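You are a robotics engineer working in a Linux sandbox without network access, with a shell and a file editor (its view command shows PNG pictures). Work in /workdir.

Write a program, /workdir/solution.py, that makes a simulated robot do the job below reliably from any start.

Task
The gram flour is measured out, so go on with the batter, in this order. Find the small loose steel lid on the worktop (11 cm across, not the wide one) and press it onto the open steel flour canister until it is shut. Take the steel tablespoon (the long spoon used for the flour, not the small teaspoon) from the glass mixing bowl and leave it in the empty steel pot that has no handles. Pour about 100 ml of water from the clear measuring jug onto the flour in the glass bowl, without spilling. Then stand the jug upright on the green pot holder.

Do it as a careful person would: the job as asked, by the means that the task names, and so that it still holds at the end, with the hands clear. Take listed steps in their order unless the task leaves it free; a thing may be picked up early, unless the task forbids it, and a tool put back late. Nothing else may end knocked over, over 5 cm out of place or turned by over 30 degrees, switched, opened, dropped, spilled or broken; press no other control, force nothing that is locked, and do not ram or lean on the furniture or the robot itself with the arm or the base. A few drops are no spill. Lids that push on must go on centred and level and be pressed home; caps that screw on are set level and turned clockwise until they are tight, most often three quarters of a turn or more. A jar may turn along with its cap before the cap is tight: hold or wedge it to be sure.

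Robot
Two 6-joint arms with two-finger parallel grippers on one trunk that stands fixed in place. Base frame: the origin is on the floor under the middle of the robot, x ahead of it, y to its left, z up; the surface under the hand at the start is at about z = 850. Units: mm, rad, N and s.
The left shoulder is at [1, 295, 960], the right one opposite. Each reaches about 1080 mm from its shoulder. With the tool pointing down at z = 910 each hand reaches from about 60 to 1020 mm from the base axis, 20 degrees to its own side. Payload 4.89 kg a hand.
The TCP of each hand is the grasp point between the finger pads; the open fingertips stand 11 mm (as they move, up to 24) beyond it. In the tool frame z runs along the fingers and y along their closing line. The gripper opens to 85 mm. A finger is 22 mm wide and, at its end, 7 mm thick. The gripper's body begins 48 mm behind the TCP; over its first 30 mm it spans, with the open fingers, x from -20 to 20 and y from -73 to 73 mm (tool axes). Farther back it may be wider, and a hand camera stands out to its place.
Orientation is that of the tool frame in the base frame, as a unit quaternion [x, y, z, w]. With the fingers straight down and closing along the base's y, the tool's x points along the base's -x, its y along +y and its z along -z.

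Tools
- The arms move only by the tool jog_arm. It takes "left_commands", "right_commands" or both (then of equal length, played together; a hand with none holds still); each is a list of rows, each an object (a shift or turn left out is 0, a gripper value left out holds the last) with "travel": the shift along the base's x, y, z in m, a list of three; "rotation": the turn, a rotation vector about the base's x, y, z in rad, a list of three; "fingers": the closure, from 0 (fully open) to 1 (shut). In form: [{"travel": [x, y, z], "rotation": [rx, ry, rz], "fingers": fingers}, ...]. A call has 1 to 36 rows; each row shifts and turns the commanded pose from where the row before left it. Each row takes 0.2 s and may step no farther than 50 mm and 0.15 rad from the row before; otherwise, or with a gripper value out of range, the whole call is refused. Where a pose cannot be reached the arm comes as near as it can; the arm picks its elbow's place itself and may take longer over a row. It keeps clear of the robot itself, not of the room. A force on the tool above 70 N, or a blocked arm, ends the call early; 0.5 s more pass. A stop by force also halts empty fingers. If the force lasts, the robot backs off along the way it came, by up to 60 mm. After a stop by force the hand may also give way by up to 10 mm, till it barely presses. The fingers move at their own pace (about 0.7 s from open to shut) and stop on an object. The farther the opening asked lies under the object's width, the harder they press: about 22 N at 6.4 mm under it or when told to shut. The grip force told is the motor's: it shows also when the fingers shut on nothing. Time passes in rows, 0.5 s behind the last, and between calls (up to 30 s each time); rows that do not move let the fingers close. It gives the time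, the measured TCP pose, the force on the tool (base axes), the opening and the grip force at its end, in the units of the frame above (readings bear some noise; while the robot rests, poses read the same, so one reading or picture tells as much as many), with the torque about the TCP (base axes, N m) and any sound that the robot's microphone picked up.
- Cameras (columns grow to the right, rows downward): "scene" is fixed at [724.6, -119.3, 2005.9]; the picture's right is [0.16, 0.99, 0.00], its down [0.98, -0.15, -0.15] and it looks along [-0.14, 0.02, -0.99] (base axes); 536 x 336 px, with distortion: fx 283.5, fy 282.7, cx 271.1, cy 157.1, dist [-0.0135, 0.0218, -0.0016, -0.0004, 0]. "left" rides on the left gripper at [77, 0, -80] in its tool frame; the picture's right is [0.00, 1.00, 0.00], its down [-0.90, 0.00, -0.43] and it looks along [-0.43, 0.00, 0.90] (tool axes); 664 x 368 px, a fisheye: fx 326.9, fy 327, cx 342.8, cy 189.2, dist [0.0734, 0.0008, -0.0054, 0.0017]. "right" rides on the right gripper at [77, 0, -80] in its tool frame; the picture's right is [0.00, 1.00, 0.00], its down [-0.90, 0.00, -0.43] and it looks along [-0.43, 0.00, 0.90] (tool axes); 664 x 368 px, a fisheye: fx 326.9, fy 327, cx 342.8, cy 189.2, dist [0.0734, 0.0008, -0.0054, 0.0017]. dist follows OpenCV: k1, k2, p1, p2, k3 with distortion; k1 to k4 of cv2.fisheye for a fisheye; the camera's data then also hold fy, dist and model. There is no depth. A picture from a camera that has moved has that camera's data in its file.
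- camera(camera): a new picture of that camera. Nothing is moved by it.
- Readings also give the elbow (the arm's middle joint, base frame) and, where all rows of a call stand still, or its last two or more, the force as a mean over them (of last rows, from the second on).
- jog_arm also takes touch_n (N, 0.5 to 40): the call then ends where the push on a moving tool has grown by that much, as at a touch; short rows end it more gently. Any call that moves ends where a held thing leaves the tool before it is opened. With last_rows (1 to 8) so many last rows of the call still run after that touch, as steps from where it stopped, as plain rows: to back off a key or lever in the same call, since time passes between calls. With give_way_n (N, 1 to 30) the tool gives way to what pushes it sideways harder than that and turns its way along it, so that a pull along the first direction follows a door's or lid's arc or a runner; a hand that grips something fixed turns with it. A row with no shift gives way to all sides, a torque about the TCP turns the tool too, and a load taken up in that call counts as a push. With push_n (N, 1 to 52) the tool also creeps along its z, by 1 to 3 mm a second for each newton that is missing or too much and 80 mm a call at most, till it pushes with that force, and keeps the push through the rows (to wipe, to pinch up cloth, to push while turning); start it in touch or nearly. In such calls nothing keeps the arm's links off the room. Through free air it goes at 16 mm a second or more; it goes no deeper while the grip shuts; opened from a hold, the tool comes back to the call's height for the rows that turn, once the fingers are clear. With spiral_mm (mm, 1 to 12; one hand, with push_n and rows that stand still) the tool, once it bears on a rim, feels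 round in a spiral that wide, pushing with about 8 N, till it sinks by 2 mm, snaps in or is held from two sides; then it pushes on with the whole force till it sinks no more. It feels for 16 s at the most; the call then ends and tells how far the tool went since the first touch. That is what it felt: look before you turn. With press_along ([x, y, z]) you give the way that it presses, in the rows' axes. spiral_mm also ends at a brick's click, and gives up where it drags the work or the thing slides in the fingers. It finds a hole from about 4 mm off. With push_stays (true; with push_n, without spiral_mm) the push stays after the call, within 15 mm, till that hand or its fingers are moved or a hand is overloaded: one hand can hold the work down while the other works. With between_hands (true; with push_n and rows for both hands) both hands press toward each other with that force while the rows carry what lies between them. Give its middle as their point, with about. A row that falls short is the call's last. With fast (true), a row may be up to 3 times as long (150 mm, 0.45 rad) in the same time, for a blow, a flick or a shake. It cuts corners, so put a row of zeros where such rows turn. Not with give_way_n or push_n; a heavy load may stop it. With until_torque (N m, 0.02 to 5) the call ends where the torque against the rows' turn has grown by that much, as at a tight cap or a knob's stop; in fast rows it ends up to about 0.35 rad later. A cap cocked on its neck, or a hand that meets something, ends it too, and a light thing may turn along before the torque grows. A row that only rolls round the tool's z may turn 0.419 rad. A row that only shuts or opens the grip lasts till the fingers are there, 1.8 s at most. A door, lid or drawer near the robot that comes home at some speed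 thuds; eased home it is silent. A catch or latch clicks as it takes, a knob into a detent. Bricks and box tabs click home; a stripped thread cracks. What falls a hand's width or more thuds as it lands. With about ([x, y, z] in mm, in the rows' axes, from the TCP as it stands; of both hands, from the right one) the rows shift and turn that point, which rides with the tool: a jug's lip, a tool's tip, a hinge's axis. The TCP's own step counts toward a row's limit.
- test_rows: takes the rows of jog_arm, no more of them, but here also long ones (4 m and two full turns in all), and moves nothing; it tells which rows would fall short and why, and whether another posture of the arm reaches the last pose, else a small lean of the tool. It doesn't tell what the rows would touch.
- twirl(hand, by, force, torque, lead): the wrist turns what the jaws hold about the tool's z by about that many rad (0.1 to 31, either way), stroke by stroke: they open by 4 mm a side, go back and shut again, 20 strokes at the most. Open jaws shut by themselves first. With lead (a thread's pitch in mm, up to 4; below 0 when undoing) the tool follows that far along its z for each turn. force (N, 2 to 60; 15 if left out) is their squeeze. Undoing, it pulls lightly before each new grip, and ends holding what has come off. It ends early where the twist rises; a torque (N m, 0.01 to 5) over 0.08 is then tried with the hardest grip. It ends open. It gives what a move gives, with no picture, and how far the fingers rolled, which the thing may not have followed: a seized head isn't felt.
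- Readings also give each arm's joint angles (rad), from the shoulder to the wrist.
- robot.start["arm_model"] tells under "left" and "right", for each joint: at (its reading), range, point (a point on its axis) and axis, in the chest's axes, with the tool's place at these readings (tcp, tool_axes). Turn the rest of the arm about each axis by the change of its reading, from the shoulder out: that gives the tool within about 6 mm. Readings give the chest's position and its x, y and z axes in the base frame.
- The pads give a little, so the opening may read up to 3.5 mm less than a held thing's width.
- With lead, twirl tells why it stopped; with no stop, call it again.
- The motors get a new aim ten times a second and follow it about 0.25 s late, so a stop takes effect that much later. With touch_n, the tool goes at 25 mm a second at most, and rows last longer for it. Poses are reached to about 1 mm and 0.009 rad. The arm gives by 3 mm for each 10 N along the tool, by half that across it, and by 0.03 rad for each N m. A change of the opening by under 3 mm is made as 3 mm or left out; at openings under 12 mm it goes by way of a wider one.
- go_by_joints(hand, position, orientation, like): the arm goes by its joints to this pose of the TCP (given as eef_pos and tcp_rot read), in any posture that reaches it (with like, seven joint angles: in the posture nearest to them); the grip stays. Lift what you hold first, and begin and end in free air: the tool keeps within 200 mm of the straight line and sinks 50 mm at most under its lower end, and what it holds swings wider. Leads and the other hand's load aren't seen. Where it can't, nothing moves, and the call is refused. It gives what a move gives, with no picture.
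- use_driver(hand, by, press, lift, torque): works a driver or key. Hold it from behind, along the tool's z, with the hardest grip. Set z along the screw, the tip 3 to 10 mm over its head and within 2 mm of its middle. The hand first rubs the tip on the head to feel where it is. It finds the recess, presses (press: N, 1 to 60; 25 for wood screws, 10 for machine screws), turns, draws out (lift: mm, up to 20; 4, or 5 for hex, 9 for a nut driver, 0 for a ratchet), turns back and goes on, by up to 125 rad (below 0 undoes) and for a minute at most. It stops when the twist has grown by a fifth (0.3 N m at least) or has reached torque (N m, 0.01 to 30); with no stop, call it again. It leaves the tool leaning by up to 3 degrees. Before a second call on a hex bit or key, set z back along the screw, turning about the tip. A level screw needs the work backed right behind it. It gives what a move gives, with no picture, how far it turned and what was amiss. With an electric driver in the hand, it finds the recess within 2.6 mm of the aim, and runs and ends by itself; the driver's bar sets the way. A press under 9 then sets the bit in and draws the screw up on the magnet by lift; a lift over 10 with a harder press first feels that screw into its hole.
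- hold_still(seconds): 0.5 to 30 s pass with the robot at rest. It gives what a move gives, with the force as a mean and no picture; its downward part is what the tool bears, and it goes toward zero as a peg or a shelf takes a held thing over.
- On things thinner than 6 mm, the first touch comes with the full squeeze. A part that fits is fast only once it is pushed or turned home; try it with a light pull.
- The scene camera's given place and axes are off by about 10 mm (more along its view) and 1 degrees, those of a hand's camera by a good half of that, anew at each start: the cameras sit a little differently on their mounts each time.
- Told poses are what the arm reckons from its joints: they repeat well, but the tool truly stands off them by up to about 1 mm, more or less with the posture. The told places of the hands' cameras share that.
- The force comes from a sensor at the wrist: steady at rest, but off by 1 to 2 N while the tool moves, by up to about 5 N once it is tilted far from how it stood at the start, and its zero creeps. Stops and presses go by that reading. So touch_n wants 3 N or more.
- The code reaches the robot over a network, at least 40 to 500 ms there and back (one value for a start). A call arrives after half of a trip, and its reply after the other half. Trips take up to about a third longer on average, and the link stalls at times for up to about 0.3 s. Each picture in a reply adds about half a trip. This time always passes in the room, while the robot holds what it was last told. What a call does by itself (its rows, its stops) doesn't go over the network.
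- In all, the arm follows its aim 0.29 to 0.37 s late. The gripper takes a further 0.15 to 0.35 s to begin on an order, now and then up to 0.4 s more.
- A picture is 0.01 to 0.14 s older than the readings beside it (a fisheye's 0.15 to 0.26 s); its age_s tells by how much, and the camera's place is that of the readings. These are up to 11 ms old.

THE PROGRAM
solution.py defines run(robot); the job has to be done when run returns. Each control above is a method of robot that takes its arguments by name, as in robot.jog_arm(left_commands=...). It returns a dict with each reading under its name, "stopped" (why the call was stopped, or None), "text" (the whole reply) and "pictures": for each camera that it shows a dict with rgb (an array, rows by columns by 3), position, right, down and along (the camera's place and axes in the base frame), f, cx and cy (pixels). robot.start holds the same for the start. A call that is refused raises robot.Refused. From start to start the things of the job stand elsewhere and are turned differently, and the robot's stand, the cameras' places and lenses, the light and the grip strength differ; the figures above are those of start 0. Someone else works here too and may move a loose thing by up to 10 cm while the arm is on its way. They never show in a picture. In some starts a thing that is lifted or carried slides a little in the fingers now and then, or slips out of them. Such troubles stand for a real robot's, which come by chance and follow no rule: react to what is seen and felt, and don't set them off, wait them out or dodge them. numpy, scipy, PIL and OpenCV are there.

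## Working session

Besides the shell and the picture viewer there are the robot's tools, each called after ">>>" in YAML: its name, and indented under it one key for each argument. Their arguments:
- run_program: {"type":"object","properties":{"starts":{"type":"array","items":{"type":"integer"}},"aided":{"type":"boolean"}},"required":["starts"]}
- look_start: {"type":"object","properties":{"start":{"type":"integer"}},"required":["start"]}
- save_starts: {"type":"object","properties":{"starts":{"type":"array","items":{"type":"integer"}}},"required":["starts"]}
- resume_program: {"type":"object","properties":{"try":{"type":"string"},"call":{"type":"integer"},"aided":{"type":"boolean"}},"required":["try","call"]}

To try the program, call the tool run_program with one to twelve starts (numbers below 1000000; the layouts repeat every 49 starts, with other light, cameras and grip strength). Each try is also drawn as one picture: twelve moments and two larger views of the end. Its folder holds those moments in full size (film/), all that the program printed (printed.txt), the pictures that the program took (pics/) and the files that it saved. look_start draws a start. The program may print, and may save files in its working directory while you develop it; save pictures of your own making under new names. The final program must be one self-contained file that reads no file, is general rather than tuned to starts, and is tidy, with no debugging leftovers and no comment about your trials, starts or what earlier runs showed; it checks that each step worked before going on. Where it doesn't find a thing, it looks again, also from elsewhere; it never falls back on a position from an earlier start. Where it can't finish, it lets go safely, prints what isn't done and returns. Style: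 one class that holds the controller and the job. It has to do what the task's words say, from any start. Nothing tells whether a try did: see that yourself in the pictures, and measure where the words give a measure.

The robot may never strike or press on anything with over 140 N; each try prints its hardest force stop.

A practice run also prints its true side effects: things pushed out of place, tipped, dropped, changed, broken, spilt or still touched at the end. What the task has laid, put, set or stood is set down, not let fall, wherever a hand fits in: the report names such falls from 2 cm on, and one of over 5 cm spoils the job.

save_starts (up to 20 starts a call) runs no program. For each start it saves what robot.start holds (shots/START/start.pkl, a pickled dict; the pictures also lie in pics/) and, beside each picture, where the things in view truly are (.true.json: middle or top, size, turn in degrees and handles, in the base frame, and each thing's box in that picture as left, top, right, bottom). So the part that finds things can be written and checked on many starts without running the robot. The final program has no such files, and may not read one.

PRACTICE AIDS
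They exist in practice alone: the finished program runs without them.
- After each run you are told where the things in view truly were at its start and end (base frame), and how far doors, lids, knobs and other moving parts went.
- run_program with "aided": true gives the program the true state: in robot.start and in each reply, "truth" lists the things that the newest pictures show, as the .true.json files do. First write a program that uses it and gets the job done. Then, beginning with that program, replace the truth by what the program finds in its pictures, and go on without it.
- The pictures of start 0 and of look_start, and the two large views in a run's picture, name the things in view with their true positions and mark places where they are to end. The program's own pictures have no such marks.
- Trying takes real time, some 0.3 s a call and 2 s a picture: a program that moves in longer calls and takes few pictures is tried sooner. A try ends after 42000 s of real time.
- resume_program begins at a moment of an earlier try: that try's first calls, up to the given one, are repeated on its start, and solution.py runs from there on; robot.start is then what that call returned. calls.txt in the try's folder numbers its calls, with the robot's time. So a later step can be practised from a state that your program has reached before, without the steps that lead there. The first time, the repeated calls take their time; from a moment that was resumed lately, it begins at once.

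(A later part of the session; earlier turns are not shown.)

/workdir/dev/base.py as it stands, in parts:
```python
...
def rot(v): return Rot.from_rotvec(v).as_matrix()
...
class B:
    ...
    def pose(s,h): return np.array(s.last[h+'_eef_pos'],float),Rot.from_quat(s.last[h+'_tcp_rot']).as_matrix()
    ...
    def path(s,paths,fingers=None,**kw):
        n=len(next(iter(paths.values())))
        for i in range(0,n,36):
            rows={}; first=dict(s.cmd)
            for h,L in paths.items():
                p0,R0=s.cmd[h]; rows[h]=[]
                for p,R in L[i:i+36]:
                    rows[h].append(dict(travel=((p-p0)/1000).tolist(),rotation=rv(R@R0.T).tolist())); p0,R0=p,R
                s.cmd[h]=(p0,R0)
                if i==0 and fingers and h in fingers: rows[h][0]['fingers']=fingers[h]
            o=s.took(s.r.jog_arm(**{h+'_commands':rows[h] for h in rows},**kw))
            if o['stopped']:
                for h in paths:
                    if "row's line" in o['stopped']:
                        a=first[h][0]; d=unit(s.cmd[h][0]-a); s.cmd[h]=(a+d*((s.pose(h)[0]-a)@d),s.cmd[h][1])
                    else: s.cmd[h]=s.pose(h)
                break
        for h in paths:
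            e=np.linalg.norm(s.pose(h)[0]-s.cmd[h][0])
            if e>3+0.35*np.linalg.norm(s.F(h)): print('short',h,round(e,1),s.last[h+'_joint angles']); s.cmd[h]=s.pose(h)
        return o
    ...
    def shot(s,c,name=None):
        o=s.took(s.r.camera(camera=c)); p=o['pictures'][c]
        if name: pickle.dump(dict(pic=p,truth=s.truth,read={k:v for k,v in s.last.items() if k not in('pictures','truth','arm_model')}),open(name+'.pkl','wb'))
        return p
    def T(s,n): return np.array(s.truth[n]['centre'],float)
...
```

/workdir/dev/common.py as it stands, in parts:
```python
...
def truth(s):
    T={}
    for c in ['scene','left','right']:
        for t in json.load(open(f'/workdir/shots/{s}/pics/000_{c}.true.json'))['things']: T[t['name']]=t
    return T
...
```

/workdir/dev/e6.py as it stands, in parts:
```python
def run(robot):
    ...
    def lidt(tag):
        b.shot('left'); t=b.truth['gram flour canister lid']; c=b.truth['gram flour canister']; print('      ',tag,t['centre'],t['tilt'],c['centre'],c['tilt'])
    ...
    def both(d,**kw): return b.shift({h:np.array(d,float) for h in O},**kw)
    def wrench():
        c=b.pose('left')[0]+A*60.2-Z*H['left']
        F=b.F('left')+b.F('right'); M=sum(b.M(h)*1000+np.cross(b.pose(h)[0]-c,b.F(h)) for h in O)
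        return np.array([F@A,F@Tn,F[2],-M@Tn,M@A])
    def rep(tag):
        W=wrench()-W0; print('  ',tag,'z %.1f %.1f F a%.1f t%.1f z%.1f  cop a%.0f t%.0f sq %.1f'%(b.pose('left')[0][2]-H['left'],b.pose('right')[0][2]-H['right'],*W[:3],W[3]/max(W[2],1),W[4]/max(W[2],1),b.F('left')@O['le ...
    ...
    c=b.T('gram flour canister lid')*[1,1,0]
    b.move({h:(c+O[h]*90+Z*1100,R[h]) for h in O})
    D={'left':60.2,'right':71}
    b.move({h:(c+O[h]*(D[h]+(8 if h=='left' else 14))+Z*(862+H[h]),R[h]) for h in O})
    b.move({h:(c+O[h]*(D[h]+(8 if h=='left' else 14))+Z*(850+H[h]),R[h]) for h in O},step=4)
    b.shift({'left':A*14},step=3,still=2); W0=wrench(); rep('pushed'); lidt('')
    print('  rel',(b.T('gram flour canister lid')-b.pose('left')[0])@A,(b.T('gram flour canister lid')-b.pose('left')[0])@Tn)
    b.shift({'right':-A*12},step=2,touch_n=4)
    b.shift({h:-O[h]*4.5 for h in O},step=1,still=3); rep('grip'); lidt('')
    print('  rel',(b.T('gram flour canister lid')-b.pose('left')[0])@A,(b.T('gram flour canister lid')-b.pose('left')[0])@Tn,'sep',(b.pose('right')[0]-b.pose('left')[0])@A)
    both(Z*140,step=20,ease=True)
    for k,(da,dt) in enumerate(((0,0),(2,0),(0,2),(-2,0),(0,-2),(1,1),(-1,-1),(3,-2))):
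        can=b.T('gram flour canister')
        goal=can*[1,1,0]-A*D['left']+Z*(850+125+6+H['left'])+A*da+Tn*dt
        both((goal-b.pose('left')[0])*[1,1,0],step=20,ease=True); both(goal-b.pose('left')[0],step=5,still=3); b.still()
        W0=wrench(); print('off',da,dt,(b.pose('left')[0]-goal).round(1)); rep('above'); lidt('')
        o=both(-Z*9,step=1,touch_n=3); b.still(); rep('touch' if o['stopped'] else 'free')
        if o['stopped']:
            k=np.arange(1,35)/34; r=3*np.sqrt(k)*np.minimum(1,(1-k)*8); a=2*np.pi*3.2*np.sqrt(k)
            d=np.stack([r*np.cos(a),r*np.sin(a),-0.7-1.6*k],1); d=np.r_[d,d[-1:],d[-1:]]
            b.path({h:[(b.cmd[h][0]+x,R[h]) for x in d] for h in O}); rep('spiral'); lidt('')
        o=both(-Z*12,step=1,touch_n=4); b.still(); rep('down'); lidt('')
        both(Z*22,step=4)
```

```bash
cd /workdir; for r in runs/014* runs/015*; do echo $r; cut -c1-200 $r/printed.txt | head -48; done
```

```text
runs/014_start10
   pushed z 849.4 849.1 F a0.0 t0.0 z0.0  cop a0 t0 sq 0.8 57.1 t 15.6
        [483.0, 304.0, 859.0] 0 [498.0, 166.0, 912.0] 0
  rel 62.24536051977215 0.8515243763914516
   grip z 850.8 849.0 F a1.3 t1.2 z1.1  cop a110 t-74 sq 12.3 57.6 t 20.0
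        [484.0, 305.0, 860.0] 1 [498.0, 166.0, 912.0] 0
  rel 61.04102000878369 0.35196063311934844 sep 130.0200823411694
off 0 0 [ 0.3 -0.6 -0.1]
   above z 980.9 979.2 F a0.0 t0.0 z0.0  cop a0 t0 sq 11.6 58.0 t 29.1
        [497.0, 164.0, 990.0] 1 [498.0, 166.0, 912.0] 0
short right 4.9 [0.77, 0.356, 0.0, 1.566, 2.075, 1.593, 0.157]
short left 4.2 [0.12, 0.164, 0.0, 1.745, 1.792, 1.466, -2.412]
   touch z 974.9 972.8 F a-0.1 t0.2 z-1.3  cop a-22 t-55 sq 2.0 57.6 t 32.7
   spiral z 974.6 972.4 F a-2.1 t0.4 z-0.8  cop a120 t-4 sq 3.6 57.6 t 40.6
        [497.0, 165.0, 983.0] 2 [497.0, 166.0, 913.0] 0
   down z 970.0 967.4 F a0.4 t0.1 z0.0  cop a52 t-0 sq 2.0 57.1 t 44.0
        [497.0, 165.0, 980.0] 5 [497.0, 166.0, 913.0] 0
off 2 0 [-0.2  0.   0.1]
   above z 981.1 978.5 F a0.0 t0.0 z0.0  cop a0 t0 sq 4.4 57.6 t 50.1
        [494.0, 164.0, 991.0] 5 [497.0, 166.0, 912.0] 0
   touch z 973.9 970.2 F a0.1 t1.0 z-1.6  cop a24 t-172 sq 3.3 57.6 t 53.9
   spiral z 973.4 969.3 F a0.0 t0.4 z-1.3  cop a-9 t-8 sq 2.8 57.6 t 61.8
        [494.0, 163.0, 983.0] 5 [496.0, 166.0, 912.0] 0
   down z 972.0 967.7 F a0.5 t0.9 z-1.0  cop a-64 t-152 sq 0.6 57.1 t 64.5
        [494.0, 163.0, 982.0] 6 [496.0, 166.0, 912.0] 0
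off 0 2 [-0.2  0.1 -0.1]
   above z 980.9 975.7 F a0.0 t0.0 z0.0  cop a0 t0 sq 3.8 57.6 t 70.7
        [496.0, 163.0, 991.0] 6 [496.0, 166.0, 912.0] 0
   touch z 975.0 970.8 F a-0.3 t-0.5 z-0.2  cop a154 t98 sq 1.8 57.1 t 74.3
   spiral z 974.6 970.5 F a-0.2 t0.1 z-0.9  cop a-43 t-8 sq 3.3 57.6 t 82.2
        [495.0, 163.0, 985.0] 7 [497.0, 168.0, 912.0] 0
   down z 968.3 962.3 F a-0.2 t-1.2 z1.0  cop a163 t139 sq 1.0 57.1 t 86.0
        [494.0, 163.0, 982.0] 11 [497.0, 168.0, 912.0] 0
off -2 0 [-0.1 -0.3  0.1]
   above z 981.1 975.1 F a0.0 t0.0 z0.0  cop a0 t0 sq 2.7 57.1 t 92.0
        [497.0, 168.0, 992.0] 9 [497.0, 168.0, 912.0] 0
   free z 971.9 966.5 F a1.3 t-0.6 z-0.5  cop a-233 t19 sq 2.0 57.6 t 95.7
   down z 959.3 953.8 F a1.4 t0.9 z-0.7  cop a-290 t-212 sq 0.1 57.1 t 100.0
        [497.0, 167.0, 978.0] 6 [497.0, 168.0, 912.0] 0
off 0 -2 [-0.3 -0.6 -0.5]
   above z 980.5 974.8 F a0.0 t0.0 z0.0  cop a0 t0 sq 2.8 57.6 t 105.7
        [495.0, 168.0, 994.0] 7 [497.0, 168.0, 912.0] 0
   free z 971.6 966.3 F a0.8 t0.2 z0.8  cop a-132 t-32 sq 1.1 57.1 t 109.5
   down z 959.4 953.9 F a0.5 t0.5 z0.3  cop a-47 t-71 sq 0.4 57.1 t 113.7
        [495.0, 168.0, 978.0] 10 [497.0, 167.0, 912.0] 0
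off 1 1 [-0.2  0.2  0.4]
   above z 981.4 975.6 F a0.0 t0.0 z0.0  cop a0 t0 sq 1.0 57.1 t 119.5
        [495.0, 165.0, 993.0] 12 [498.0, 166.0, 913.0] 0
   free z 972.6 966.6 F a-1.5 t0.5 z2.7  cop a100 t-17 sq 2.3 57.6 t 123.2
runs/014_start3
   pushed z 850.0 849.9 F a0.0 t0.0 z0.0  cop a0 t0 sq 0.6 57.1 t 14.0
        [493.0, 304.0, 859.0] 0 [419.0, 155.0, 912.0] 0
  rel 60.91274386019678 -0.2960328057099459
   grip z 849.9 850.0 F a1.1 t-0.5 z0.7  cop a-157 t54 sq 11.8 58.5 t 18.5
        [493.0, 304.0, 859.0] 0 [419.0, 155.0, 912.0] 0
  rel 60.34312861792616 -0.08263534608837796 sep 130.0912553853709
off 0 0 [0.  0.5 0.8]
   above z 981.8 982.6 F a0.0 t0.0 z0.0  cop a0 t0 sq 12.8 58.0 t 28.5
        [418.0, 155.0, 991.0] 1 [419.0, 155.0, 912.0] 0
short right 5.1 [0.648, 0.356, 0.0, 1.522, 1.904, 1.412, -1.442]
short left 4.7 [0.138, -0.323, 0.0, 2.248, 2.019, 1.442, -0.911]
   touch z 974.1 975.5 F a0.0 t-1.2 z0.5  cop a64 t148 sq 2.1 57.1 t 32.5
   spiral z 973.6 975.0 F a0.2 t0.1 z0.4  cop a82 t67 sq 2.6 57.6 t 40.3
        [419.0, 155.0, 983.0] 1 [419.0, 155.0, 912.0] 0
   down z 961.6 962.5 F a-0.6 t-0.6 z0.7  cop a72 t-48 sq 3.4 57.6 t 44.7
        [419.0, 155.0, 972.0] 1 [419.0, 155.0, 912.0] 0
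off 2 0 [ 0.1 -0.4 -0.4]
   above z 980.6 982.2 F a0.0 t0.0 z0.0  cop a0 t0 sq 3.3 57.1 t 50.4
        [420.0, 152.0, 991.0] 1 [419.0, 155.0, 912.0] 0
   free z 972.2 973.3 F a-0.5 t0.2 z2.4  cop a-35 t-23 sq 1.6 57.6 t 54.1
   down z 971.0 971.4 F a-0.2 t-0.6 z0.2  cop a-63 t49 sq 2.4 57.6 t 56.7
        [420.0, 153.0, 984.0] 3 [419.0, 155.0, 912.0] 0
off 0 2 [-0.2  0.3  0.3]
   above z 981.3 982.3 F a0.0 t0.0 z0.0  cop a0 t0 sq 2.4 57.6 t 62.8
        [421.0, 155.0, 995.0] 3 [419.0, 155.0, 912.0] 0
   touch z 972.7 974.0 F a-0.1 t0.3 z-0.9  cop a69 t-57 sq 2.8 57.1 t 66.7
   spiral z 972.3 973.2 F a0.1 t0.3 z-0.9  cop a8 t-40 sq 3.1 57.6 t 74.6
        [421.0, 155.0, 985.0] 2 [418.0, 157.0, 912.0] 0
   down z 969.9 971.6 F a-0.3 t0.1 z-0.3  cop a100 t-33 sq 3.0 57.6 t 77.5
        [421.0, 155.0, 984.0] 4 [418.0, 157.0, 912.0] 0
off -2 0 [-0.1  0.2  0.2]
   above z 981.2 982.7 F a0.0 t0.0 z0.0  cop a0 t0 sq 2.9 57.1 t 83.6
        [417.0, 158.0, 995.0] 4 [418.0, 157.0, 912.0] 0
   free z 972.4 974.4 F a-0.1 t0.3 z1.0  cop a220 t108 sq 2.8 57.6 t 87.3
   down z 961.0 961.5 F a-0.8 t0.0 z0.2  cop a138 t12 sq 0.2 57.1 t 91.6
        [417.0, 159.0, 980.0] 10 [418.0, 157.0, 912.0] 0
off 0 -2 [ 0.4 -0.2  0.7]
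   above z 981.7 982.8 F a0.0 t0.0 z0.0  cop a0 t0 sq 2.4 57.1 t 97.2
        [417.0, 155.0, 995.0] 10 [418.0, 157.0, 912.0] 0
   free z 972.9 973.5 F a0.3 t-0.3 z1.7  cop a-85 t38 sq -0.0 57.1 t 101.0
   down z 967.5 967.8 F a0.8 t-0.2 z0.8  cop a-107 t63 sq 0.5 57.1 t 104.2
        [417.0, 155.0, 986.0] 2 [418.0, 157.0, 912.0] 0
off 1 1 [0.3 0.  0.5]
   above z 981.5 981.9 F a0.0 t0.0 z0.0  cop a0 t0 sq 0.7 57.1 t 110.1
        [420.0, 156.0, 998.0] 5 [418.0, 157.0, 912.0] 0
   free z 972.5 973.2 F a0.0 t-0.6 z0.2  cop a19 t162 sq 1.5 57.1 t 113.9
   down z 960.8 960.4 F a0.2 t-0.0 z-0.7  cop a12 t34 sq -0.4 57.1 t 118.1
        [420.0, 156.0, 980.0] 11 [418.0, 157.0, 912.0] 0
runs/015*cut: 'runs/015*/printed.txt': No such file or directory
```

```bash
cd /workdir
python3 - <<'E'
s=open('dev/e6.py').read()
a=s.index("    for k,(da,dt)")
s=s[:a]+'''    for k,(da,dt) in enumerate(((0,0),(2,0),(0,2),(-2,0),(0,-2),(1,1),(-1,-1),(3,-2))):
        can=b.T('gram flour canister')
        goal=can*[1,1,0]-A*D['left']+Z*(850+125+3+H['left'])+A*da+Tn*dt
        both((goal-b.pose('left')[0])*[1,1,0],step=20,ease=True); both(goal-b.pose('left')[0],step=4,still=4)
        W0=wrench(); print('off',da,dt,(b.pose('left')[0]-goal).round(1),b.shot('left') and b.T('gram flour canister lid')-can); rep('above')
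        both(-Z*4.2,step=1,still=4); rep('touch')
        if wrench()[2]-W0[2]>2:
            k=np.arange(1,33)/32; r=3*np.sqrt(k)*np.minimum(1,(1-k)*8); a=2*np.pi*3.2*np.sqrt(k)
            d=np.stack([r*np.cos(a),r*np.sin(a),-1.5*k],1); d=np.r_[d,d[-1:],d[-1:],d[-1:],d[-1:]]
            b.path({h:[(b.cmd[h][0]+x,R[h]) for x in d] for h in O}); rep('spiral')
        both(-Z*2.5,step=1,still=4); rep('down')
        if wrench()[2]-W0[2]<3: both(-Z*5,step=1,still=4); rep('down')
        lidt('')
        both(Z*18,step=4)
'''
s=s.replace("-O[h]*4.5","-O[h]*6")
open('dev/e6.py','w').write(s)
s=open('dev/base.py').read()
s=s.replace("if e>3+0.35*","if e>4+0.6*")
open('dev/base.py','w').write(s)
E
cat dev/base.py dev/e6.py > solution.py
```

```text
(no output)
```

>>> run_program:
  starts: [3,10]
  aided: true

```text
start 3: the program ran to its end; ended at 120 s after 77 calls; force stops 0; side effects: none; picture: runs/015_start3/film.png
truly, at the start (base frame, mm): gram flour canister middle [419.0, 155.0, 912.0], turned 129.0 degrees; steel tablespoon middle [918.0, -117.0, 905.0], turned -152.0 degrees; small steel pot middle [441.0, -63.0, 894.0], turned -150.0 degrees; measuring jug middle [860.0, -293.0, 922.0], turned 84.0 degrees; glass mixing bowl middle [952.0, -81.0, 890.0], turned -90.0 degrees; pot holder middle [429.0, -364.0, 856.0], turned 48.0 degrees; gram flour canister lid middle [490.0, 310.0, 859.0], turned -90.0 degrees; ladle middle [650.0, -50.0, 894.0], turned -86.0 degrees; spice box lid middle [695.0, 360.0, 857.0], turned -90.0 degrees; teaspoon middle [500.0, 500.0, 857.0], turned -90.0 degrees; chopped onion bowl middle [750.0, 150.0, 868.0], turned -90.0 degrees
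truly, at the end (base frame, mm): gram flour canister middle [419.0, 155.0, 912.0], turned 129.0 degrees; steel tablespoon middle [918.0, -117.0, 905.0], turned -152.0 degrees; small steel pot middle [441.0, -63.0, 894.0], turned -150.0 degrees; measuring jug middle [860.0, -293.0, 922.0], turned 84.0 degrees; glass mixing bowl middle [952.0, -81.0, 890.0], turned -90.0 degrees; pot holder middle [429.0, -364.0, 856.0], turned 48.0 degrees; gram flour canister lid middle [423.0, 149.0, 981.0], turned -84.0 degrees; ladle middle [650.0, -50.0, 894.0], turned -86.0 degrees; chopped green chilli bowl middle [745.0, 55.0, 868.0], turned -90.0 degrees; teaspoon middle [500.0, 500.0, 857.0], turned -90.0 degrees; chopped onion bowl middle [750.0, 150.0, 868.0], turned -90.0 degrees; chopped coriander bowl middle [755.0, -40.0, 868.0], turned -90.0 degrees; spice box lid middle [695.0, 360.0, 857.0], turned -90.0 degrees; kitchen scale tare button middle [632.0, 550.0, 869.0], slid to -0.0 (shut 0.0, open 2.0)
truly, parts that move: kitchen scale tare button slides from 0 (shut) to 2 (open) mm: -0 at the start, -0 to -0 on the way, -0 at the end; top brown cabinet drawer slides from 0 (shut) to 575 (open) mm: 0 at the start, 0 to 0 on the way, 0 at the end
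36 sq 2.4 57.6 t 44.6
   down z 966.3 967.6 F a-0.6 t0.4 z0.1  cop a-0 t-102 sq 1.1 57.1 t 47.1
        [419.0, 152.0, 982.0] 7 [419.0, 155.0, 912.0] 0
off 0 2 [-0.7 -0.2  0.6] [ 1. -3. 68.]
   above z 978.6 980.6 F a0.0 t0.0 z0.0  cop a0 t0 sq -0.2 57.1 t 51.9
   touch z 974.2 976.6 F a-0.7 t0.0 z1.2  cop a58 t-32 sq -0.2 57.1 t 54.4
   down z 972.0 973.6 F a0.2 t-0.0 z0.5  cop a-104 t-15 sq -0.3 57.1 t 56.5
   down z 967.6 972.0 F a0.4 t-0.1 z7.0  cop a50 t-7 sq -0.2 57.1 t 59.0
        [421.0, 152.0, 981.0] 13 [419.0, 155.0, 912.0] 0
off -2 0 [0.4 0.3 0.1] [ 2. -3. 69.]
   above z 978.1 980.2 F a0.0 t0.0 z0.0  cop a0 t0 sq -0.3 57.1 t 63.7
   touch z 974.1 976.2 F a-0.0 t0.7 z0.3  cop a-68 t-125 sq -0.3 57.1 t 66.4
   down z 972.0 973.2 F a0.1 t1.0 z-0.5  cop a-27 t-193 sq -0.2 57.1 t 68.5
   down z 967.0 972.3 F a0.4 t-0.3 z7.6  cop a60 t-11 sq -0.1 57.1 t 70.9
        [421.0, 152.0, 981.0] 13 [419.0, 155.0, 912.0] 0
off 0 -2 [-0.5  0.1 -0.2] [ 2. -3. 69.]
   above z 977.8 979.8 F a0.0 t0.0 z0.0  cop a0 t0 sq -0.6 57.1 t 75.6
   touch z 974.2 975.2 F a-0.0 t-0.4 z-0.1  cop a59 t100 sq -0.4 57.1 t 78.2
   down z 972.1 973.4 F a-0.0 t-1.0 z-0.2  cop a46 t141 sq -0.5 57.1 t 80.3
   down z 966.9 971.6 F a0.8 t-2.2 z7.9  cop a66 t22 sq -0.5 57.1 t 82.7
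        [421.0, 152.0, 981.0] 14 [419.0, 155.0, 912.0] 0
off 1 1 [0.  0.  0.1] [ 2. -3. 69.]
   above z 978.1 979.4 F a0.0 t0.0 z0.0  cop a0 t0 sq -0.2 57.1 t 87.5
   touch z 973.6 975.5 F a-0.1 t-0.6 z0.2  cop a-65 t122 sq -0.2 57.1 t 90.0
   down z 971.6 973.1 F a0.2 t-0.0 z-0.1  cop a-107 t0 sq -0.2 57.1 t 92.1
   down z 966.1 971.3 F a1.4 t-0.4 z7.7  cop a39 t-8 sq -0.3 57.1 t 94.6
        [421.0, 151.0, 982.0] 15 [419.0, 155.0, 912.0] 0
off -1 -1 [ 0.4 -0.1  0.8] [ 2. -4. 69.]
   above z 978.8 980.5 F a0.0 t0.0 z0.0  cop a0 t0 sq -0.5 57.1 t 99.3
   touch z 974.5 975.4 F a-0.3 t-0.3 z0.1  cop a30 t39 sq -0.1 57.1 t 101.8
   down z 972.2 973.3 F a-0.3 t0.1 z0.1  cop a43 t-50 sq -0.2 57.1 t 103.9
   down z 967.3 971.9 F a0.1 t-1.3 z8.9  cop a61 t5 sq 0.1 57.1 t 106.4
        [421.0, 151.0, 981.0] 14 [419.0, 155.0, 912.0] 0
off 3 -2 [0.5 0.2 0. ] [ 4. -4. 68.]
   above z 978.0 979.9 F a0.0 t0.0 z0.0  cop a0 t0 sq 0.2 57.1 t 111.1
   touch z 974.2 975.5 F a0.4 t-0.6 z-0.7  cop a16 t43 sq -0.5 57.1 t 113.7
   down z 972.0 973.4 F a0.0 t-0.4 z-0.3  cop a55 t-16 sq -0.3 57.1 t 115.7
   down z 966.7 969.6 F a1.1 t-1.1 z3.9  cop a65 t-2 sq 0.0 57.1 t 118.2
        [424.0, 148.0, 989.0] 25 [419.0, 155.0, 912.0] 0

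start 10: the program ran to its end; ended at 153 s after 78 calls; force stops 0; side effects: besan tin/cap is still touched; picture: runs/015_start10/film.png
truly, at the start (base frame, mm): gram flour canister middle [498.0, 166.0, 912.0], turned -96.0 degrees; steel tablespoon middle [918.0, -117.0, 905.0], turned -152.0 degrees; small steel pot middle [493.0, -42.0, 894.0], turned 5.0 degrees; measuring jug middle [750.0, -306.0, 922.0], turned 162.0 degrees; glass mixing bowl middle [952.0, -81.0, 890.0], turned -90.0 degrees; pot holder middle [455.0, -289.0, 856.0], turned 27.0 degrees; ladle middle [650.0, -50.0, 894.0], turned -86.0 degrees; steel kadai pan middle [795.0, -590.0, 1036.0], turned -65.0 degrees; big burner knob middle [606.0, -590.0, 906.0], turned to 0.0 degrees (shut 0.0, open 170.0); gram flour canister lid middle [490.0, 310.0, 859.0], turned -90.0 degrees; big burner pan support middle [795.0, -590.0, 964.0], turned -90.0 degrees; skimmer middle [981.0, -470.0, 1237.0], turned -175.0 degrees; chopped coriander bowl middle [755.0, -40.0, 868.0], turned -90.0 degrees
truly, at the end (base frame, mm): gram flour canister middle [504.0, 164.0, 912.0], turned -94.0 degrees; steel tablespoon middle [918.0, -117.0, 905.0], turned -152.0 degrees; small steel pot middle [493.0, -42.0, 894.0], turned 5.0 degrees; measuring jug middle [750.0, -306.0, 922.0], turned 162.0 degrees; glass mixing bowl middle [952.0, -81.0, 890.0], turned -90.0 degrees; pot holder middle [455.0, -289.0, 856.0], turned 27.0 degrees; gram flour canister lid middle [500.0, 162.0, 999.0], turned -90.0 degrees; chopped onion bowl middle [750.0, 150.0, 868.0], turned -90.0 degrees; spice box lid middle [695.0, 360.0, 857.0], turned -90.0 degrees; chopped green chilli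 bowl middle [745.0, 55.0, 868.0], turned -90.0 degrees; teaspoon middle [500.0, 500.0, 857.0], turned -90.0 degrees; chopped coriander bowl middle [755.0, -40.0, 868.0], turned -90.0 degrees; ladle middle [650.0, -50.0, 894.0], turned -86.0 degrees; coriander powder cup middle [872.0, 313.0, 868.0], turned -90.0 degrees; cumin seed cup middle [853.0, 374.0, 868.0], turned -90.0 degrees; kitchen scale tare button middle [632.0, 550.0, 869.0], slid to -0.0 (shut 0.0, open 2.0)
truly, parts that move: big burner knob turns from 0 (shut) to 170 (open) degrees: 0 at the start, 0 to 0 on the way, 0 at the end; kitchen scale tare button slides from 0 (shut) to 2 (open) mm: -0 at the start, -0 to -0 on the way, -0 at the end; top brown cabinet drawer slides from 0 (shut) to 575 (open) mm: 0 at the start, 0 to 0 on the way, 0 at the end

   down z 973.0 968.2 F a-0.1 t-1.4 z5.2  cop a-63 t21 sq 17.9 54.7 t 62.0
        [495.0, 163.0, 982.0] 4 [497.0, 163.0, 912.0] 0
off 0 2 [ 0.5 -0.3  1.4] [ 0. -3. 77.]
   above z 979.4 975.1 F a0.0 t0.0 z0.0  cop a0 t0 sq 19.6 54.7 t 67.0
   touch z 975.8 974.3 F a0.2 t0.8 z6.9  cop a56 t-42 sq 20.6 54.7 t 69.5
   spiral z 974.8 971.1 F a-0.3 t0.2 z-1.3  cop a40 t-112 sq 18.4 54.4 t 77.4
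   down z 974.3 969.9 F a-0.6 t1.0 z4.4  cop a-13 t-64 sq 18.4 54.4 t 79.5
        [497.0, 159.0, 983.0] 3 [500.0, 164.0, 912.0] 0
off -2 0 [-0.1 -0.3  0.3] [ 0.  0. 75.]
   above z 978.3 974.5 F a0.0 t0.0 z0.0  cop a0 t0 sq 17.8 54.4 t 84.7
   touch z 974.1 973.7 F a-1.4 t0.1 z5.2  cop a79 t24 sq 18.5 54.4 t 87.3
   spiral z 974.0 970.3 F a-0.0 t0.5 z-0.4  cop a-44 t-103 sq 18.0 54.4 t 95.2
   down z 973.2 967.7 F a0.5 t-0.6 z3.4  cop a-17 t30 sq 17.7 54.4 t 97.3
        [500.0, 164.0, 982.0] 3 [503.0, 164.0, 913.0] 0
off 0 -2 [0.2 0.4 0.5] [-2.  1. 77.]
   above z 978.5 974.7 F a0.0 t0.0 z0.0  cop a0 t0 sq 19.7 54.4 t 102.3
   touch z 974.7 970.3 F a-0.9 t-0.0 z-0.2  cop a97 t-9 sq 18.8 54.4 t 104.9
   down z 973.1 969.2 F a-0.6 t-0.3 z3.9  cop a54 t39 sq 19.4 54.4 t 107.0
        [501.0, 165.0, 983.0] 3 [503.0, 164.0, 912.0] 0
off 1 1 [-0.3 -0.5  0.7] [-2. -3. 77.]
   above z 978.7 974.7 F a0.0 t0.0 z0.0  cop a0 t0 sq 19.5 54.4 t 112.0
   touch z 975.2 971.9 F a-1.2 t0.2 z4.7  cop a70 t-49 sq 20.4 54.4 t 114.6
   spiral z 974.7 970.5 F a-1.4 t1.3 z-0.2  cop a151 t-224 sq 19.7 54.4 t 122.5
   down z 973.3 968.8 F a-1.2 t1.2 z1.8  cop a49 t-189 sq 19.7 54.4 t 124.6
   down z 971.3 966.2 F a-4.4 t1.6 z12.5  cop a-7 t-4 sq 19.2 54.7 t 127.1
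        [502.0, 161.0, 982.0] 5 [506.0, 164.0, 912.0] 0
off -1 -1 [-0.3  0.2 -0.4] [-1.  0. 78.]
   above z 977.6 974.1 F a0.0 t0.0 z0.0  cop a0 t0 sq 18.5 54.7 t 131.9
   touch z 973.9 970.1 F a-1.1 t-0.1 z0.6  cop a117 t18 sq 19.1 54.7 t 134.5
   down z 971.6 967.9 F a-0.6 t0.3 z0.8  cop a99 t-40 sq 19.0 54.4 t 136.6
   down z 966.2 962.5 F a-1.7 t-0.0 z0.1  cop a35 t-66 sq 19.1 54.4 t 139.1
        [504.0, 163.0, 978.0] 5 [505.0, 164.0, 913.0] 0
off 3 -2 [0.5 0.3 0.6] [-5. -2. 79.]
   above z 978.6 975.1 F a0.0 t0.0 z0.0  cop a0 t0 sq 19.2 54.4 t 143.9
   touch z 974.9 970.8 F a0.4 t-0.9 z0.3  cop a-117 t156 sq 19.1 54.4 t 146.4
   down z 972.2 967.9 F a0.2 t-0.5 z-0.8  cop a-62 t55 sq 19.2 54.4 t 148.6
   down z 968.6 964.2 F a0.1 t1.0 z4.0  cop a-54 t45 sq 16.4 54.1 t 151.1
        [501.0, 162.0, 982.0] 7 [505.0, 164.0, 913.0] 0
```

```bash
cd /workdir; for r in runs/015*; do echo $r; cut -c1-200 $r/printed.txt | head -32; done
```

```text
runs/015_start10
   pushed z 849.6 849.0 F a0.0 t0.0 z0.0  cop a0 t0 sq 0.4 57.1 t 15.6
        [483.0, 304.0, 859.0] 0 [498.0, 166.0, 912.0] 0
  rel 61.94225726285041 0.9416821028678675
   grip z 851.0 848.6 F a2.1 t0.6 z1.8  cop a-1 t21 sq 15.0 57.6 t 20.2
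        [484.0, 305.0, 860.0] 1 [498.0, 166.0, 912.0] 0
  rel 60.828074478338316 0.7452216165175427 sep 129.88905201515288
off 0 0 [-0.1  0.3 -0.1] [ 0. -1. 74.]
   above z 977.9 974.0 F a0.0 t0.0 z0.0  cop a0 t0 sq 16.8 58.0 t 28.8
   touch z 974.7 971.2 F a-0.1 t1.4 z4.4  cop a-43 t-31 sq 17.4 55.3 t 32.0
   spiral z 973.9 970.5 F a-1.2 t1.3 z-0.9  cop a-191 t-104 sq 19.6 54.7 t 39.9
   down z 971.2 967.4 F a0.1 t0.3 z-0.2  cop a-108 t-7 sq 19.0 54.7 t 42.0
   down z 966.7 963.0 F a-0.7 t0.5 z-0.7  cop a-37 t-59 sq 18.7 54.7 t 44.5
        [497.0, 165.0, 975.0] 2 [497.0, 165.0, 912.0] 0
off 2 0 [-0.1 -0.5 -0.4] [-3. -3. 72.]
   above z 977.6 973.2 F a0.0 t0.0 z0.0  cop a0 t0 sq 19.7 54.7 t 49.3
   touch z 975.7 970.7 F a1.8 t-1.4 z7.9  cop a-20 t22 sq 19.3 54.7 t 52.0
   spiral z 973.5 970.3 F a-0.9 t-0.2 z0.4  cop a-231 t147 sq 19.7 54.4 t 59.9
   down z 973.0 968.2 F a-0.1 t-1.4 z5.2  cop a-63 t21 sq 17.9 54.7 t 62.0
        [495.0, 163.0, 982.0] 4 [497.0, 163.0, 912.0] 0
off 0 2 [ 0.5 -0.3  1.4] [ 0. -3. 77.]
   above z 979.4 975.1 F a0.0 t0.0 z0.0  cop a0 t0 sq 19.6 54.7 t 67.0
   touch z 975.8 974.3 F a0.2 t0.8 z6.9  cop a56 t-42 sq 20.6 54.7 t 69.5
   spiral z 974.8 971.1 F a-0.3 t0.2 z-1.3  cop a40 t-112 sq 18.4 54.4 t 77.4
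   down z 974.3 969.9 F a-0.6 t1.0 z4.4  cop a-13 t-64 sq 18.4 54.4 t 79.5
        [497.0, 159.0, 983.0] 3 [500.0, 164.0, 912.0] 0
off -2 0 [-0.1 -0.3  0.3] [ 0.  0. 75.]
   above z 978.3 974.5 F a0.0 t0.0 z0.0  cop a0 t0 sq 17.8 54.4 t 84.7
   touch z 974.1 973.7 F a-1.4 t0.1 z5.2  cop a79 t24 sq 18.5 54.4 t 87.3
   spiral z 974.0 970.3 F a-0.0 t0.5 z-0.4  cop a-44 t-103 sq 18.0 54.4 t 95.2
   down z 973.2 967.7 F a0.5 t-0.6 z3.4  cop a-17 t30 sq 17.7 54.4 t 97.3
        [500.0, 164.0, 982.0] 3 [503.0, 164.0, 913.0] 0
off 0 -2 [0.2 0.4 0.5] [-2.  1. 77.]
runs/015_start3
   pushed z 849.9 850.0 F a0.0 t0.0 z0.0  cop a0 t0 sq 0.5 57.1 t 14.0
        [493.0, 304.0, 859.0] 0 [419.0, 155.0, 912.0] 0
  rel 60.79934640057525 -0.6924429672237131
   grip z 850.2 850.3 F a-0.8 t-0.2 z2.7  cop a2 t-14 sq 20.2 52.9 t 19.8
        [493.0, 302.0, 859.0] 0 [419.0, 155.0, 912.0] 0
  rel 62.06178196587343 -1.3058404268452866 sep 131.42426808726307
STOP stopped in row 2 (left hand): the held thing left the tool; the commanded pose is now the measured one
off 0 0 [-0.7  0.4  7. ] [-1.  0. 81.]
   above z 985.0 986.2 F a0.0 t0.0 z0.0  cop a0 t0 sq 0.8 60.0 t 27.8
   touch z 980.8 982.3 F a-0.1 t-0.2 z-0.3  cop a-59 t36 sq 2.3 57.1 t 30.4
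   down z 978.7 980.3 F a-0.4 t-0.6 z-0.2  cop a87 t103 sq 2.7 57.1 t 32.4
   down z 973.0 975.6 F a-0.8 t-0.4 z1.6  cop a66 t26 sq 3.3 57.1 t 34.9
        [417.0, 154.0, 983.0] 2 [419.0, 155.0, 912.0] 0
off 2 0 [-0.2  0.2 -0.1] [ 0. -4. 75.]
   above z 977.9 979.3 F a0.0 t0.0 z0.0  cop a0 t0 sq 0.8 57.1 t 40.0
   touch z 974.4 975.8 F a0.1 t0.5 z0.6  cop a-17 t-94 sq 1.1 57.1 t 42.6
   down z 971.9 972.8 F a-0.9 t-0.9 z1.5  cop a14 t-36 sq 2.4 57.6 t 44.6
   down z 966.3 967.6 F a-0.6 t0.4 z0.1  cop a-0 t-102 sq 1.1 57.1 t 47.1
        [419.0, 152.0, 982.0] 7 [419.0, 155.0, 912.0] 0
off 0 2 [-0.7 -0.2  0.6] [ 1. -3. 68.]
   above z 978.6 980.6 F a0.0 t0.0 z0.0  cop a0 t0 sq -0.2 57.1 t 51.9
   touch z 974.2 976.6 F a-0.7 t0.0 z1.2  cop a58 t-32 sq -0.2 57.1 t 54.4
   down z 972.0 973.6 F a0.2 t-0.0 z0.5  cop a-104 t-15 sq -0.3 57.1 t 56.5
   down z 967.6 972.0 F a0.4 t-0.1 z7.0  cop a50 t-7 sq -0.2 57.1 t 59.0
        [421.0, 152.0, 981.0] 13 [419.0, 155.0, 912.0] 0
off -2 0 [0.4 0.3 0.1] [ 2. -3. 69.]
   above z 978.1 980.2 F a0.0 t0.0 z0.0  cop a0 t0 sq -0.3 57.1 t 63.7
   touch z 974.1 976.2 F a-0.0 t0.7 z0.3  cop a-68 t-125 sq -0.3 57.1 t 66.4
   down z 972.0 973.2 F a0.1 t1.0 z-0.5  cop a-27 t-193 sq -0.2 57.1 t 68.5
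   down z 967.0 972.3 F a0.4 t-0.3 z7.6  cop a60 t-11 sq -0.1 57.1 t 70.9
        [421.0, 152.0, 981.0] 13 [419.0, 155.0, 912.0] 0
off 0 -2 [-0.5  0.1 -0.2] [ 2. -3. 69.]
```

```bash
cd /workdir; python3 - <<'E'
s=open('dev/e6.py').read()
a=s.index("    both(Z*140")
s=s[:a].replace("-O[h]*6","-O[h]*4.2")+'''    sep=(b.pose('right')[0]-b.pose('left')[0])@A
    rel={'left':-A*60.5+Z*H['left'],'right':A*(sep-60.5)+Z*H['right']}
    now=[b.pose('left')[0]*[1,1,0]+A*60.5+Z*850,0.]
    bias={h:b.cmd[h][0]-now[0]-rel[h] for h in O}
    def hands(c,t,h):
        Q=rot(-Tn*np.radians(t)); return c+Q@rel[h],Q@R[h]
    def carry(c,t,step=1,still=0):
        for _ in range(3):
            n=int(max(1,np.ceil(np.linalg.norm(c-now[0])/step),abs(t-now[1])*1.2/step)); u=np.r_[np.arange(1,n+1)/n,np.ones(still)]
            o=b.path({h:[(lambda p,R:(p+bias[h],R))(*hands(now[0]+(c-now[0])*k,now[1]+(t-now[1])*k,h)) for k in u] for h in O})
            if not o['stopped']: now[:]=c,t; return
            now[0]=b.pose('left')[0]-hands(0*c,now[1],'left')[0]
    def trim():
        e={h:hands(*now,h)[0]-b.pose(h)[0] for h in O}
        for h in O: bias[h]+=e[h]-A*((e[h]-e['left'])@A)
        carry(*now,still=3)
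    carry(now[0]+Z*8,0,2,2); trim(); rep('lifted'); lidt('')
    carry(now[0]+Z*132,0,15)
    beta=4; lift=52*np.tan(np.radians(beta))
    for k,(da,dt) in enumerate(((0,0),(2,0),(0,2),(-2,0),(0,-2),(1.5,1.5),(-1.5,-1.5),(0,3))):
        can=b.T('gram flour canister')
        goal=can*[1,1,0]+Z*975+A*da+Tn*dt
        carry(goal-A*4+Z*15,0,15); carry(goal-A*4+Z*7,beta,2,3); trim()
        W0=wrench(); print('off',da,dt,b.shot('left') and b.T('gram flour canister lid')-can,b.truth['gram flour canister lid']['tilt']); rep('above')
        carry(goal-A*4+Z*0.3,beta,1,3); rep('hook')
        carry(goal+A*3+Z*0.0,beta,0.8,3); rep('pulled'); lidt('')
        carry(goal+A*4-Z*lift,0,0.6,3); rep('level')
        carry(goal+A*3.5-Z*10,0,1,3); rep('down')
        lidt('')
        carry(goal+A*3.5+Z*15,0,4)
'''
open('dev/e7.py','w').write(s)
E
cat dev/base.py dev/e7.py > solution.py
```

```text
(no output)
```

>>> run_program:
  starts: [3,10]
  aided: true

```text
start 3: the program ran to its end; ended at 176 s after 104 calls; force stops 0; side effects: besan tin/cap is still touched; picture: runs/016_start3/film.png
truly, at the start (base frame, mm): gram flour canister middle [419.0, 155.0, 912.0], turned 129.0 degrees; steel tablespoon middle [918.0, -117.0, 905.0], turned -152.0 degrees; small steel pot middle [441.0, -63.0, 894.0], turned -150.0 degrees; measuring jug middle [860.0, -293.0, 922.0], turned 84.0 degrees; glass mixing bowl middle [952.0, -81.0, 890.0], turned -90.0 degrees; pot holder middle [429.0, -364.0, 856.0], turned 48.0 degrees; gram flour canister lid middle [490.0, 310.0, 859.0], turned -90.0 degrees; ladle middle [650.0, -50.0, 894.0], turned -86.0 degrees; spice box lid middle [695.0, 360.0, 857.0], turned -90.0 degrees; teaspoon middle [500.0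, 500.0, 857.0], turned -90.0 degrees; chopped onion bowl middle [750.0, 150.0, 868.0], turned -90.0 degrees
truly, at the end (base frame, mm): gram flour canister middle [421.0, 141.0, 912.0], turned 127.0 degrees; steel tablespoon middle [918.0, -117.0, 905.0], turned -152.0 degrees; small steel pot middle [441.0, -63.0, 894.0], turned -150.0 degrees; measuring jug middle [860.0, -293.0, 922.0], turned 84.0 degrees; glass mixing bowl middle [952.0, -81.0, 890.0], turned -90.0 degrees; pot holder middle [429.0, -364.0, 856.0], turned 48.0 degrees; gram flour canister lid middle [423.0, 140.0, 1009.0], turned -86.0 degrees; ladle middle [650.0, -50.0, 894.0], turned -86.0 degrees; chopped green chilli bowl middle [745.0, 55.0, 868.0], turned -90.0 degrees; chopped onion bowl middle [750.0, 150.0, 868.0], turned -90.0 degrees; teaspoon middle [500.0, 500.0, 857.0], turned -90.0 degrees; chopped coriander bowl middle [755.0, -40.0, 868.0], turned -90.0 degrees; spice box lid middle [695.0, 360.0, 857.0], turned -90.0 degrees
truly, parts that move: kitchen scale tare button slides from 0 (shut) to 2 (open) mm: -0 at the start, -0 to -0 on the way, -0 at the end; top brown cabinet drawer slides from 0 (shut) to 575 (open) mm: 0 at the start, 0 to 0 on the way, 0 at the end
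13.8 57.6 t 86.7
   hook z 971.5 980.9 F a0.0 t-0.6 z2.6  cop a-23 t27 sq 13.6 58.0 t 89.4
   pulled z 971.3 980.1 F a-1.1 t-0.3 z2.1  cop a83 t10 sq 15.0 58.0 t 92.5
        [422.0, 144.0, 990.0] 4 [421.0, 141.0, 912.0] 0
   level z 973.4 972.2 F a-0.9 t-0.2 z4.1  cop a95 t-20 sq 14.8 58.5 t 95.5
   down z 968.7 969.4 F a0.4 t-0.8 z17.4  cop a21 t-10 sq 15.6 55.6 t 98.2
        [425.0, 143.0, 983.0] 3 [421.0, 141.0, 912.0] 0
off 0 -2 [-5.  3. 84.] 5
   above z 977.5 987.1 F a0.0 t0.0 z0.0  cop a0 t0 sq 16.9 55.3 t 105.3
   hook z 970.0 979.9 F a-0.0 t0.4 z0.9  cop a-90 t-120 sq 14.6 58.5 t 108.1
   pulled z 970.8 979.9 F a-1.0 t0.6 z-0.8  cop a167 t-132 sq 15.3 58.5 t 111.2
        [418.0, 137.0, 990.0] 5 [421.0, 141.0, 912.0] 0
   level z 972.8 971.8 F a-1.2 t-0.5 z1.7  cop a153 t50 sq 18.0 55.3 t 114.1
   down z 968.5 964.9 F a-1.3 t1.2 z6.7  cop a-22 t31 sq 17.4 59.2 t 116.8
        [420.0, 135.0, 983.0] 5 [421.0, 142.0, 912.0] 0
off 1.5 1.5 [-3.  3. 86.] 3
   above z 977.6 986.4 F a0.0 t0.0 z0.0  cop a0 t0 sq 16.0 58.5 t 123.4
   hook z 969.9 980.0 F a-0.5 t-0.6 z0.9  cop a22 t76 sq 16.3 58.5 t 126.2
   pulled z 970.0 979.6 F a-0.2 t-0.5 z-0.1  cop a-29 t39 sq 16.3 58.5 t 129.2
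        [420.0, 139.0, 991.0] 3 [420.0, 142.0, 912.0] 0
   level z 971.7 970.5 F a-0.5 t-0.6 z-0.3  cop a166 t97 sq 16.8 58.5 t 132.2
   down z 966.8 965.2 F a-1.0 t-2.0 z5.4  cop a8 t-6 sq 15.7 58.8 t 134.9
        [422.0, 138.0, 983.0] 4 [421.0, 142.0, 912.0] 0
off -1.5 -1.5 [-6.  4. 87.] 1
   above z 977.9 986.5 F a0.0 t0.0 z0.0  cop a0 t0 sq 14.1 58.5 t 142.2
   hook z 971.5 979.9 F a-0.8 t0.6 z-0.5  cop a156 t-75 sq 15.5 58.5 t 145.0
   pulled z 970.5 980.3 F a-0.6 t0.2 z-0.3  cop a55 t-53 sq 15.4 58.5 t 148.1
        [418.0, 140.0, 992.0] 1 [421.0, 142.0, 912.0] 0
   level z 972.2 970.8 F a-0.3 t0.2 z-1.3  cop a137 t5 sq 16.8 58.5 t 151.3
   down z 965.8 965.6 F a0.3 t1.1 z1.1  cop a227 t2 sq 15.8 58.5 t 153.9
        [419.0, 138.0, 984.0] 6 [421.0, 142.0, 912.0] 0
off 0 3 [-2.  5. 88.] 4
   above z 977.3 986.0 F a0.0 t0.0 z0.0  cop a0 t0 sq 15.6 58.5 t 160.5
   hook z 970.1 979.8 F a-0.8 t0.2 z-0.2  cop a117 t6 sq 16.1 58.5 t 163.3
   pulled z 970.4 980.0 F a-0.4 t-0.5 z-0.5  cop a30 t92 sq 16.1 58.5 t 166.4
        [422.0, 141.0, 993.0] 4 [421.0, 142.0, 912.0] 0
   level z 971.1 971.0 F a-0.9 t-0.3 z-0.8  cop a254 t41 sq 16.3 58.5 t 169.3
   down z 965.8 963.8 F a-1.4 t-0.7 z-0.8  cop a163 t71 sq 19.0 55.9 t 172.8
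        [424.0, 140.0, 983.0] 6 [422.0, 141.0, 913.0] 0

start 10: the program ran to its end; ended at 177 s after 105 calls; force stops 0; side effects: besan tin/cap is still touched; picture: runs/016_start10/film.png
truly, at the start (base frame, mm): gram flour canister middle [498.0, 166.0, 912.0], turned -96.0 degrees; steel tablespoon middle [918.0, -117.0, 905.0], turned -152.0 degrees; small steel pot middle [493.0, -42.0, 894.0], turned 5.0 degrees; measuring jug middle [750.0, -306.0, 922.0], turned 162.0 degrees; glass mixing bowl middle [952.0, -81.0, 890.0], turned -90.0 degrees; pot holder middle [455.0, -289.0, 856.0], turned 27.0 degrees; ladle middle [650.0, -50.0, 894.0], turned -86.0 degrees; steel kadai pan middle [795.0, -590.0, 1036.0], turned -65.0 degrees; big burner knob middle [606.0, -590.0, 906.0], turned to 0.0 degrees (shut 0.0, open 170.0); gram flour canister lid middle [490.0, 310.0, 859.0], turned -90.0 degrees; big burner pan support middle [795.0, -590.0, 964.0], turned -90.0 degrees; skimmer middle [981.0, -470.0, 1237.0], turned -175.0 degrees; chopped coriander bowl middle [755.0, -40.0, 868.0], turned -90.0 degrees
truly, at the end (base frame, mm): gram flour canister middle [484.0, 154.0, 912.0], turned -91.0 degrees; steel tablespoon middle [918.0, -117.0, 905.0], turned -152.0 degrees; small steel pot middle [493.0, -42.0, 894.0], turned 5.0 degrees; measuring jug middle [750.0, -306.0, 922.0], turned 162.0 degrees; glass mixing bowl middle [952.0, -81.0, 890.0], turned -90.0 degrees; pot holder middle [455.0, -289.0, 856.0], turned 27.0 degrees; gram flour canister lid middle [484.0, 147.0, 1006.0], turned -92.0 degrees; chopped onion bowl middle [750.0, 150.0, 868.0], turned -90.0 degrees; spice box lid middle [695.0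, 360.0, 857.0], turned -90.0 degrees; chopped green chilli bowl middle [745.0, 55.0, 868.0], turned -90.0 degrees; teaspoon middle [500.0, 500.0, 857.0], turned -90.0 degrees; chopped coriander bowl middle [755.0, -40.0, 868.0], turned -90.0 degrees; ladle middle [650.0, -50.0, 894.0], turned -86.0 degrees; coriander powder cup middle [872.0, 313.0, 868.0], turned -90.0 degrees; cumin seed cup middle [853.0, 374.0, 868.0], turned -90.0 degrees; kitchen scale tare button middle [632.0, 550.0, 869.0], slid to -0.0 (shut 0.0, open 2.0)
truly, parts that move: big burner knob turns from 0 (shut) to 170 (open) degrees: 0 at the start, 0 to 0 on the way, 0 at the end; kitchen scale tare button slides from 0 (shut) to 2 (open) mm: -0 at the start, -0 to -0 on the way, -0 at the end; top brown cabinet drawer slides from 0 (shut) to 575 (open) mm: 0 at the start, 0 to 0 on the way, 0 at the end
-1.1 t1.0 z0.0  cop a184 t-187 sq 15.9 54.4 t 93.7
        [490.0, 153.0, 987.0] 7 [490.0, 155.0, 912.0] 0
   level z 971.7 970.7 F a-0.9 t0.3 z1.2  cop a70 t-11 sq 16.2 54.4 t 96.7
STOP stopped in row 9 (left hand): the held thing left the tool; the commanded pose is now the measured one
   down z 965.3 964.5 F a-0.6 t0.3 z1.4  cop a101 t-74 sq 13.0 58.0 t 100.7
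        [489.0, 151.0, 979.0] 11 [488.0, 155.0, 912.0] 0
off 0 -2 [ 4.  2. 84.] 9
   above z 977.1 987.4 F a0.0 t0.0 z0.0  cop a0 t0 sq 13.3 58.0 t 107.4
   hook z 971.1 980.9 F a0.2 t-0.5 z2.2  cop a-44 t40 sq 12.6 58.5 t 110.2
   pulled z 970.8 979.6 F a-1.1 t1.0 z0.2  cop a62 t-137 sq 13.9 58.5 t 113.3
        [486.0, 153.0, 988.0] 5 [486.0, 154.0, 912.0] 0
   level z 972.2 971.0 F a-0.5 t0.3 z0.6  cop a171 t-62 sq 13.0 58.0 t 116.3
   down z 965.6 965.2 F a-0.1 t-0.3 z1.0  cop a-40 t41 sq 13.6 58.0 t 119.0
        [485.0, 152.0, 979.0] 7 [485.0, 154.0, 912.0] 0
off 1.5 1.5 [ 4. -2. 83.] 6
   above z 977.3 986.8 F a0.0 t0.0 z0.0  cop a0 t0 sq 14.2 58.0 t 125.7
   hook z 970.8 980.2 F a0.1 t-0.1 z0.8  cop a-92 t19 sq 13.7 58.0 t 128.5
   pulled z 970.6 980.5 F a0.1 t-0.4 z-0.8  cop a-78 t67 sq 12.8 58.0 t 131.6
        [484.0, 148.0, 988.0] 6 [485.0, 154.0, 912.0] 0
   level z 971.8 971.3 F a-1.0 t-0.3 z-0.5  cop a149 t79 sq 15.3 58.0 t 134.7
   down z 968.9 965.4 F a-0.4 t-0.6 z9.5  cop a-50 t16 sq 13.7 58.8 t 137.3
        [483.0, 147.0, 982.0] 9 [484.0, 154.0, 912.0] 0
off -1.5 -1.5 [ 5.  3. 84.] 6
   above z 977.5 986.9 F a0.0 t0.0 z0.0  cop a0 t0 sq 13.7 58.0 t 144.1
   hook z 970.9 979.7 F a-0.4 t-0.4 z-0.8  cop a203 t76 sq 13.9 58.0 t 146.9
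   pulled z 971.1 980.2 F a-1.1 t-0.8 z0.2  cop a348 t127 sq 14.7 58.0 t 150.0
        [484.0, 153.0, 989.0] 6 [484.0, 154.0, 912.0] 0
   level z 972.0 970.7 F a-0.8 t0.6 z0.4  cop a209 t-76 sq 14.7 58.0 t 153.0
   down z 965.7 965.3 F a-0.2 t-1.0 z0.3  cop a-21 t201 sq 14.1 58.0 t 155.7
        [484.0, 152.0, 980.0] 8 [484.0, 154.0, 912.0] 0
off 0 3 [ 7. -3. 85.] 7
   above z 978.0 987.0 F a0.0 t0.0 z0.0  cop a0 t0 sq 14.4 58.0 t 163.0
   hook z 971.4 979.8 F a-1.1 t0.4 z-0.1  cop a239 t-58 sq 15.5 58.0 t 165.8
   pulled z 970.9 979.7 F a-1.7 t-0.7 z-0.3  cop a369 t130 sq 15.1 58.0 t 168.9
        [485.0, 148.0, 990.0] 7 [484.0, 154.0, 912.0] 0
   level z 971.9 971.3 F a-0.8 t-0.1 z0.6  cop a206 t25 sq 13.5 58.0 t 171.9
   down z 968.5 965.8 F a1.3 t-2.6 z6.5  cop a-30 t-33 sq 14.5 58.5 t 174.6
        [484.0, 146.0, 982.0] 12 [484.0, 154.0, 913.0] 0
```

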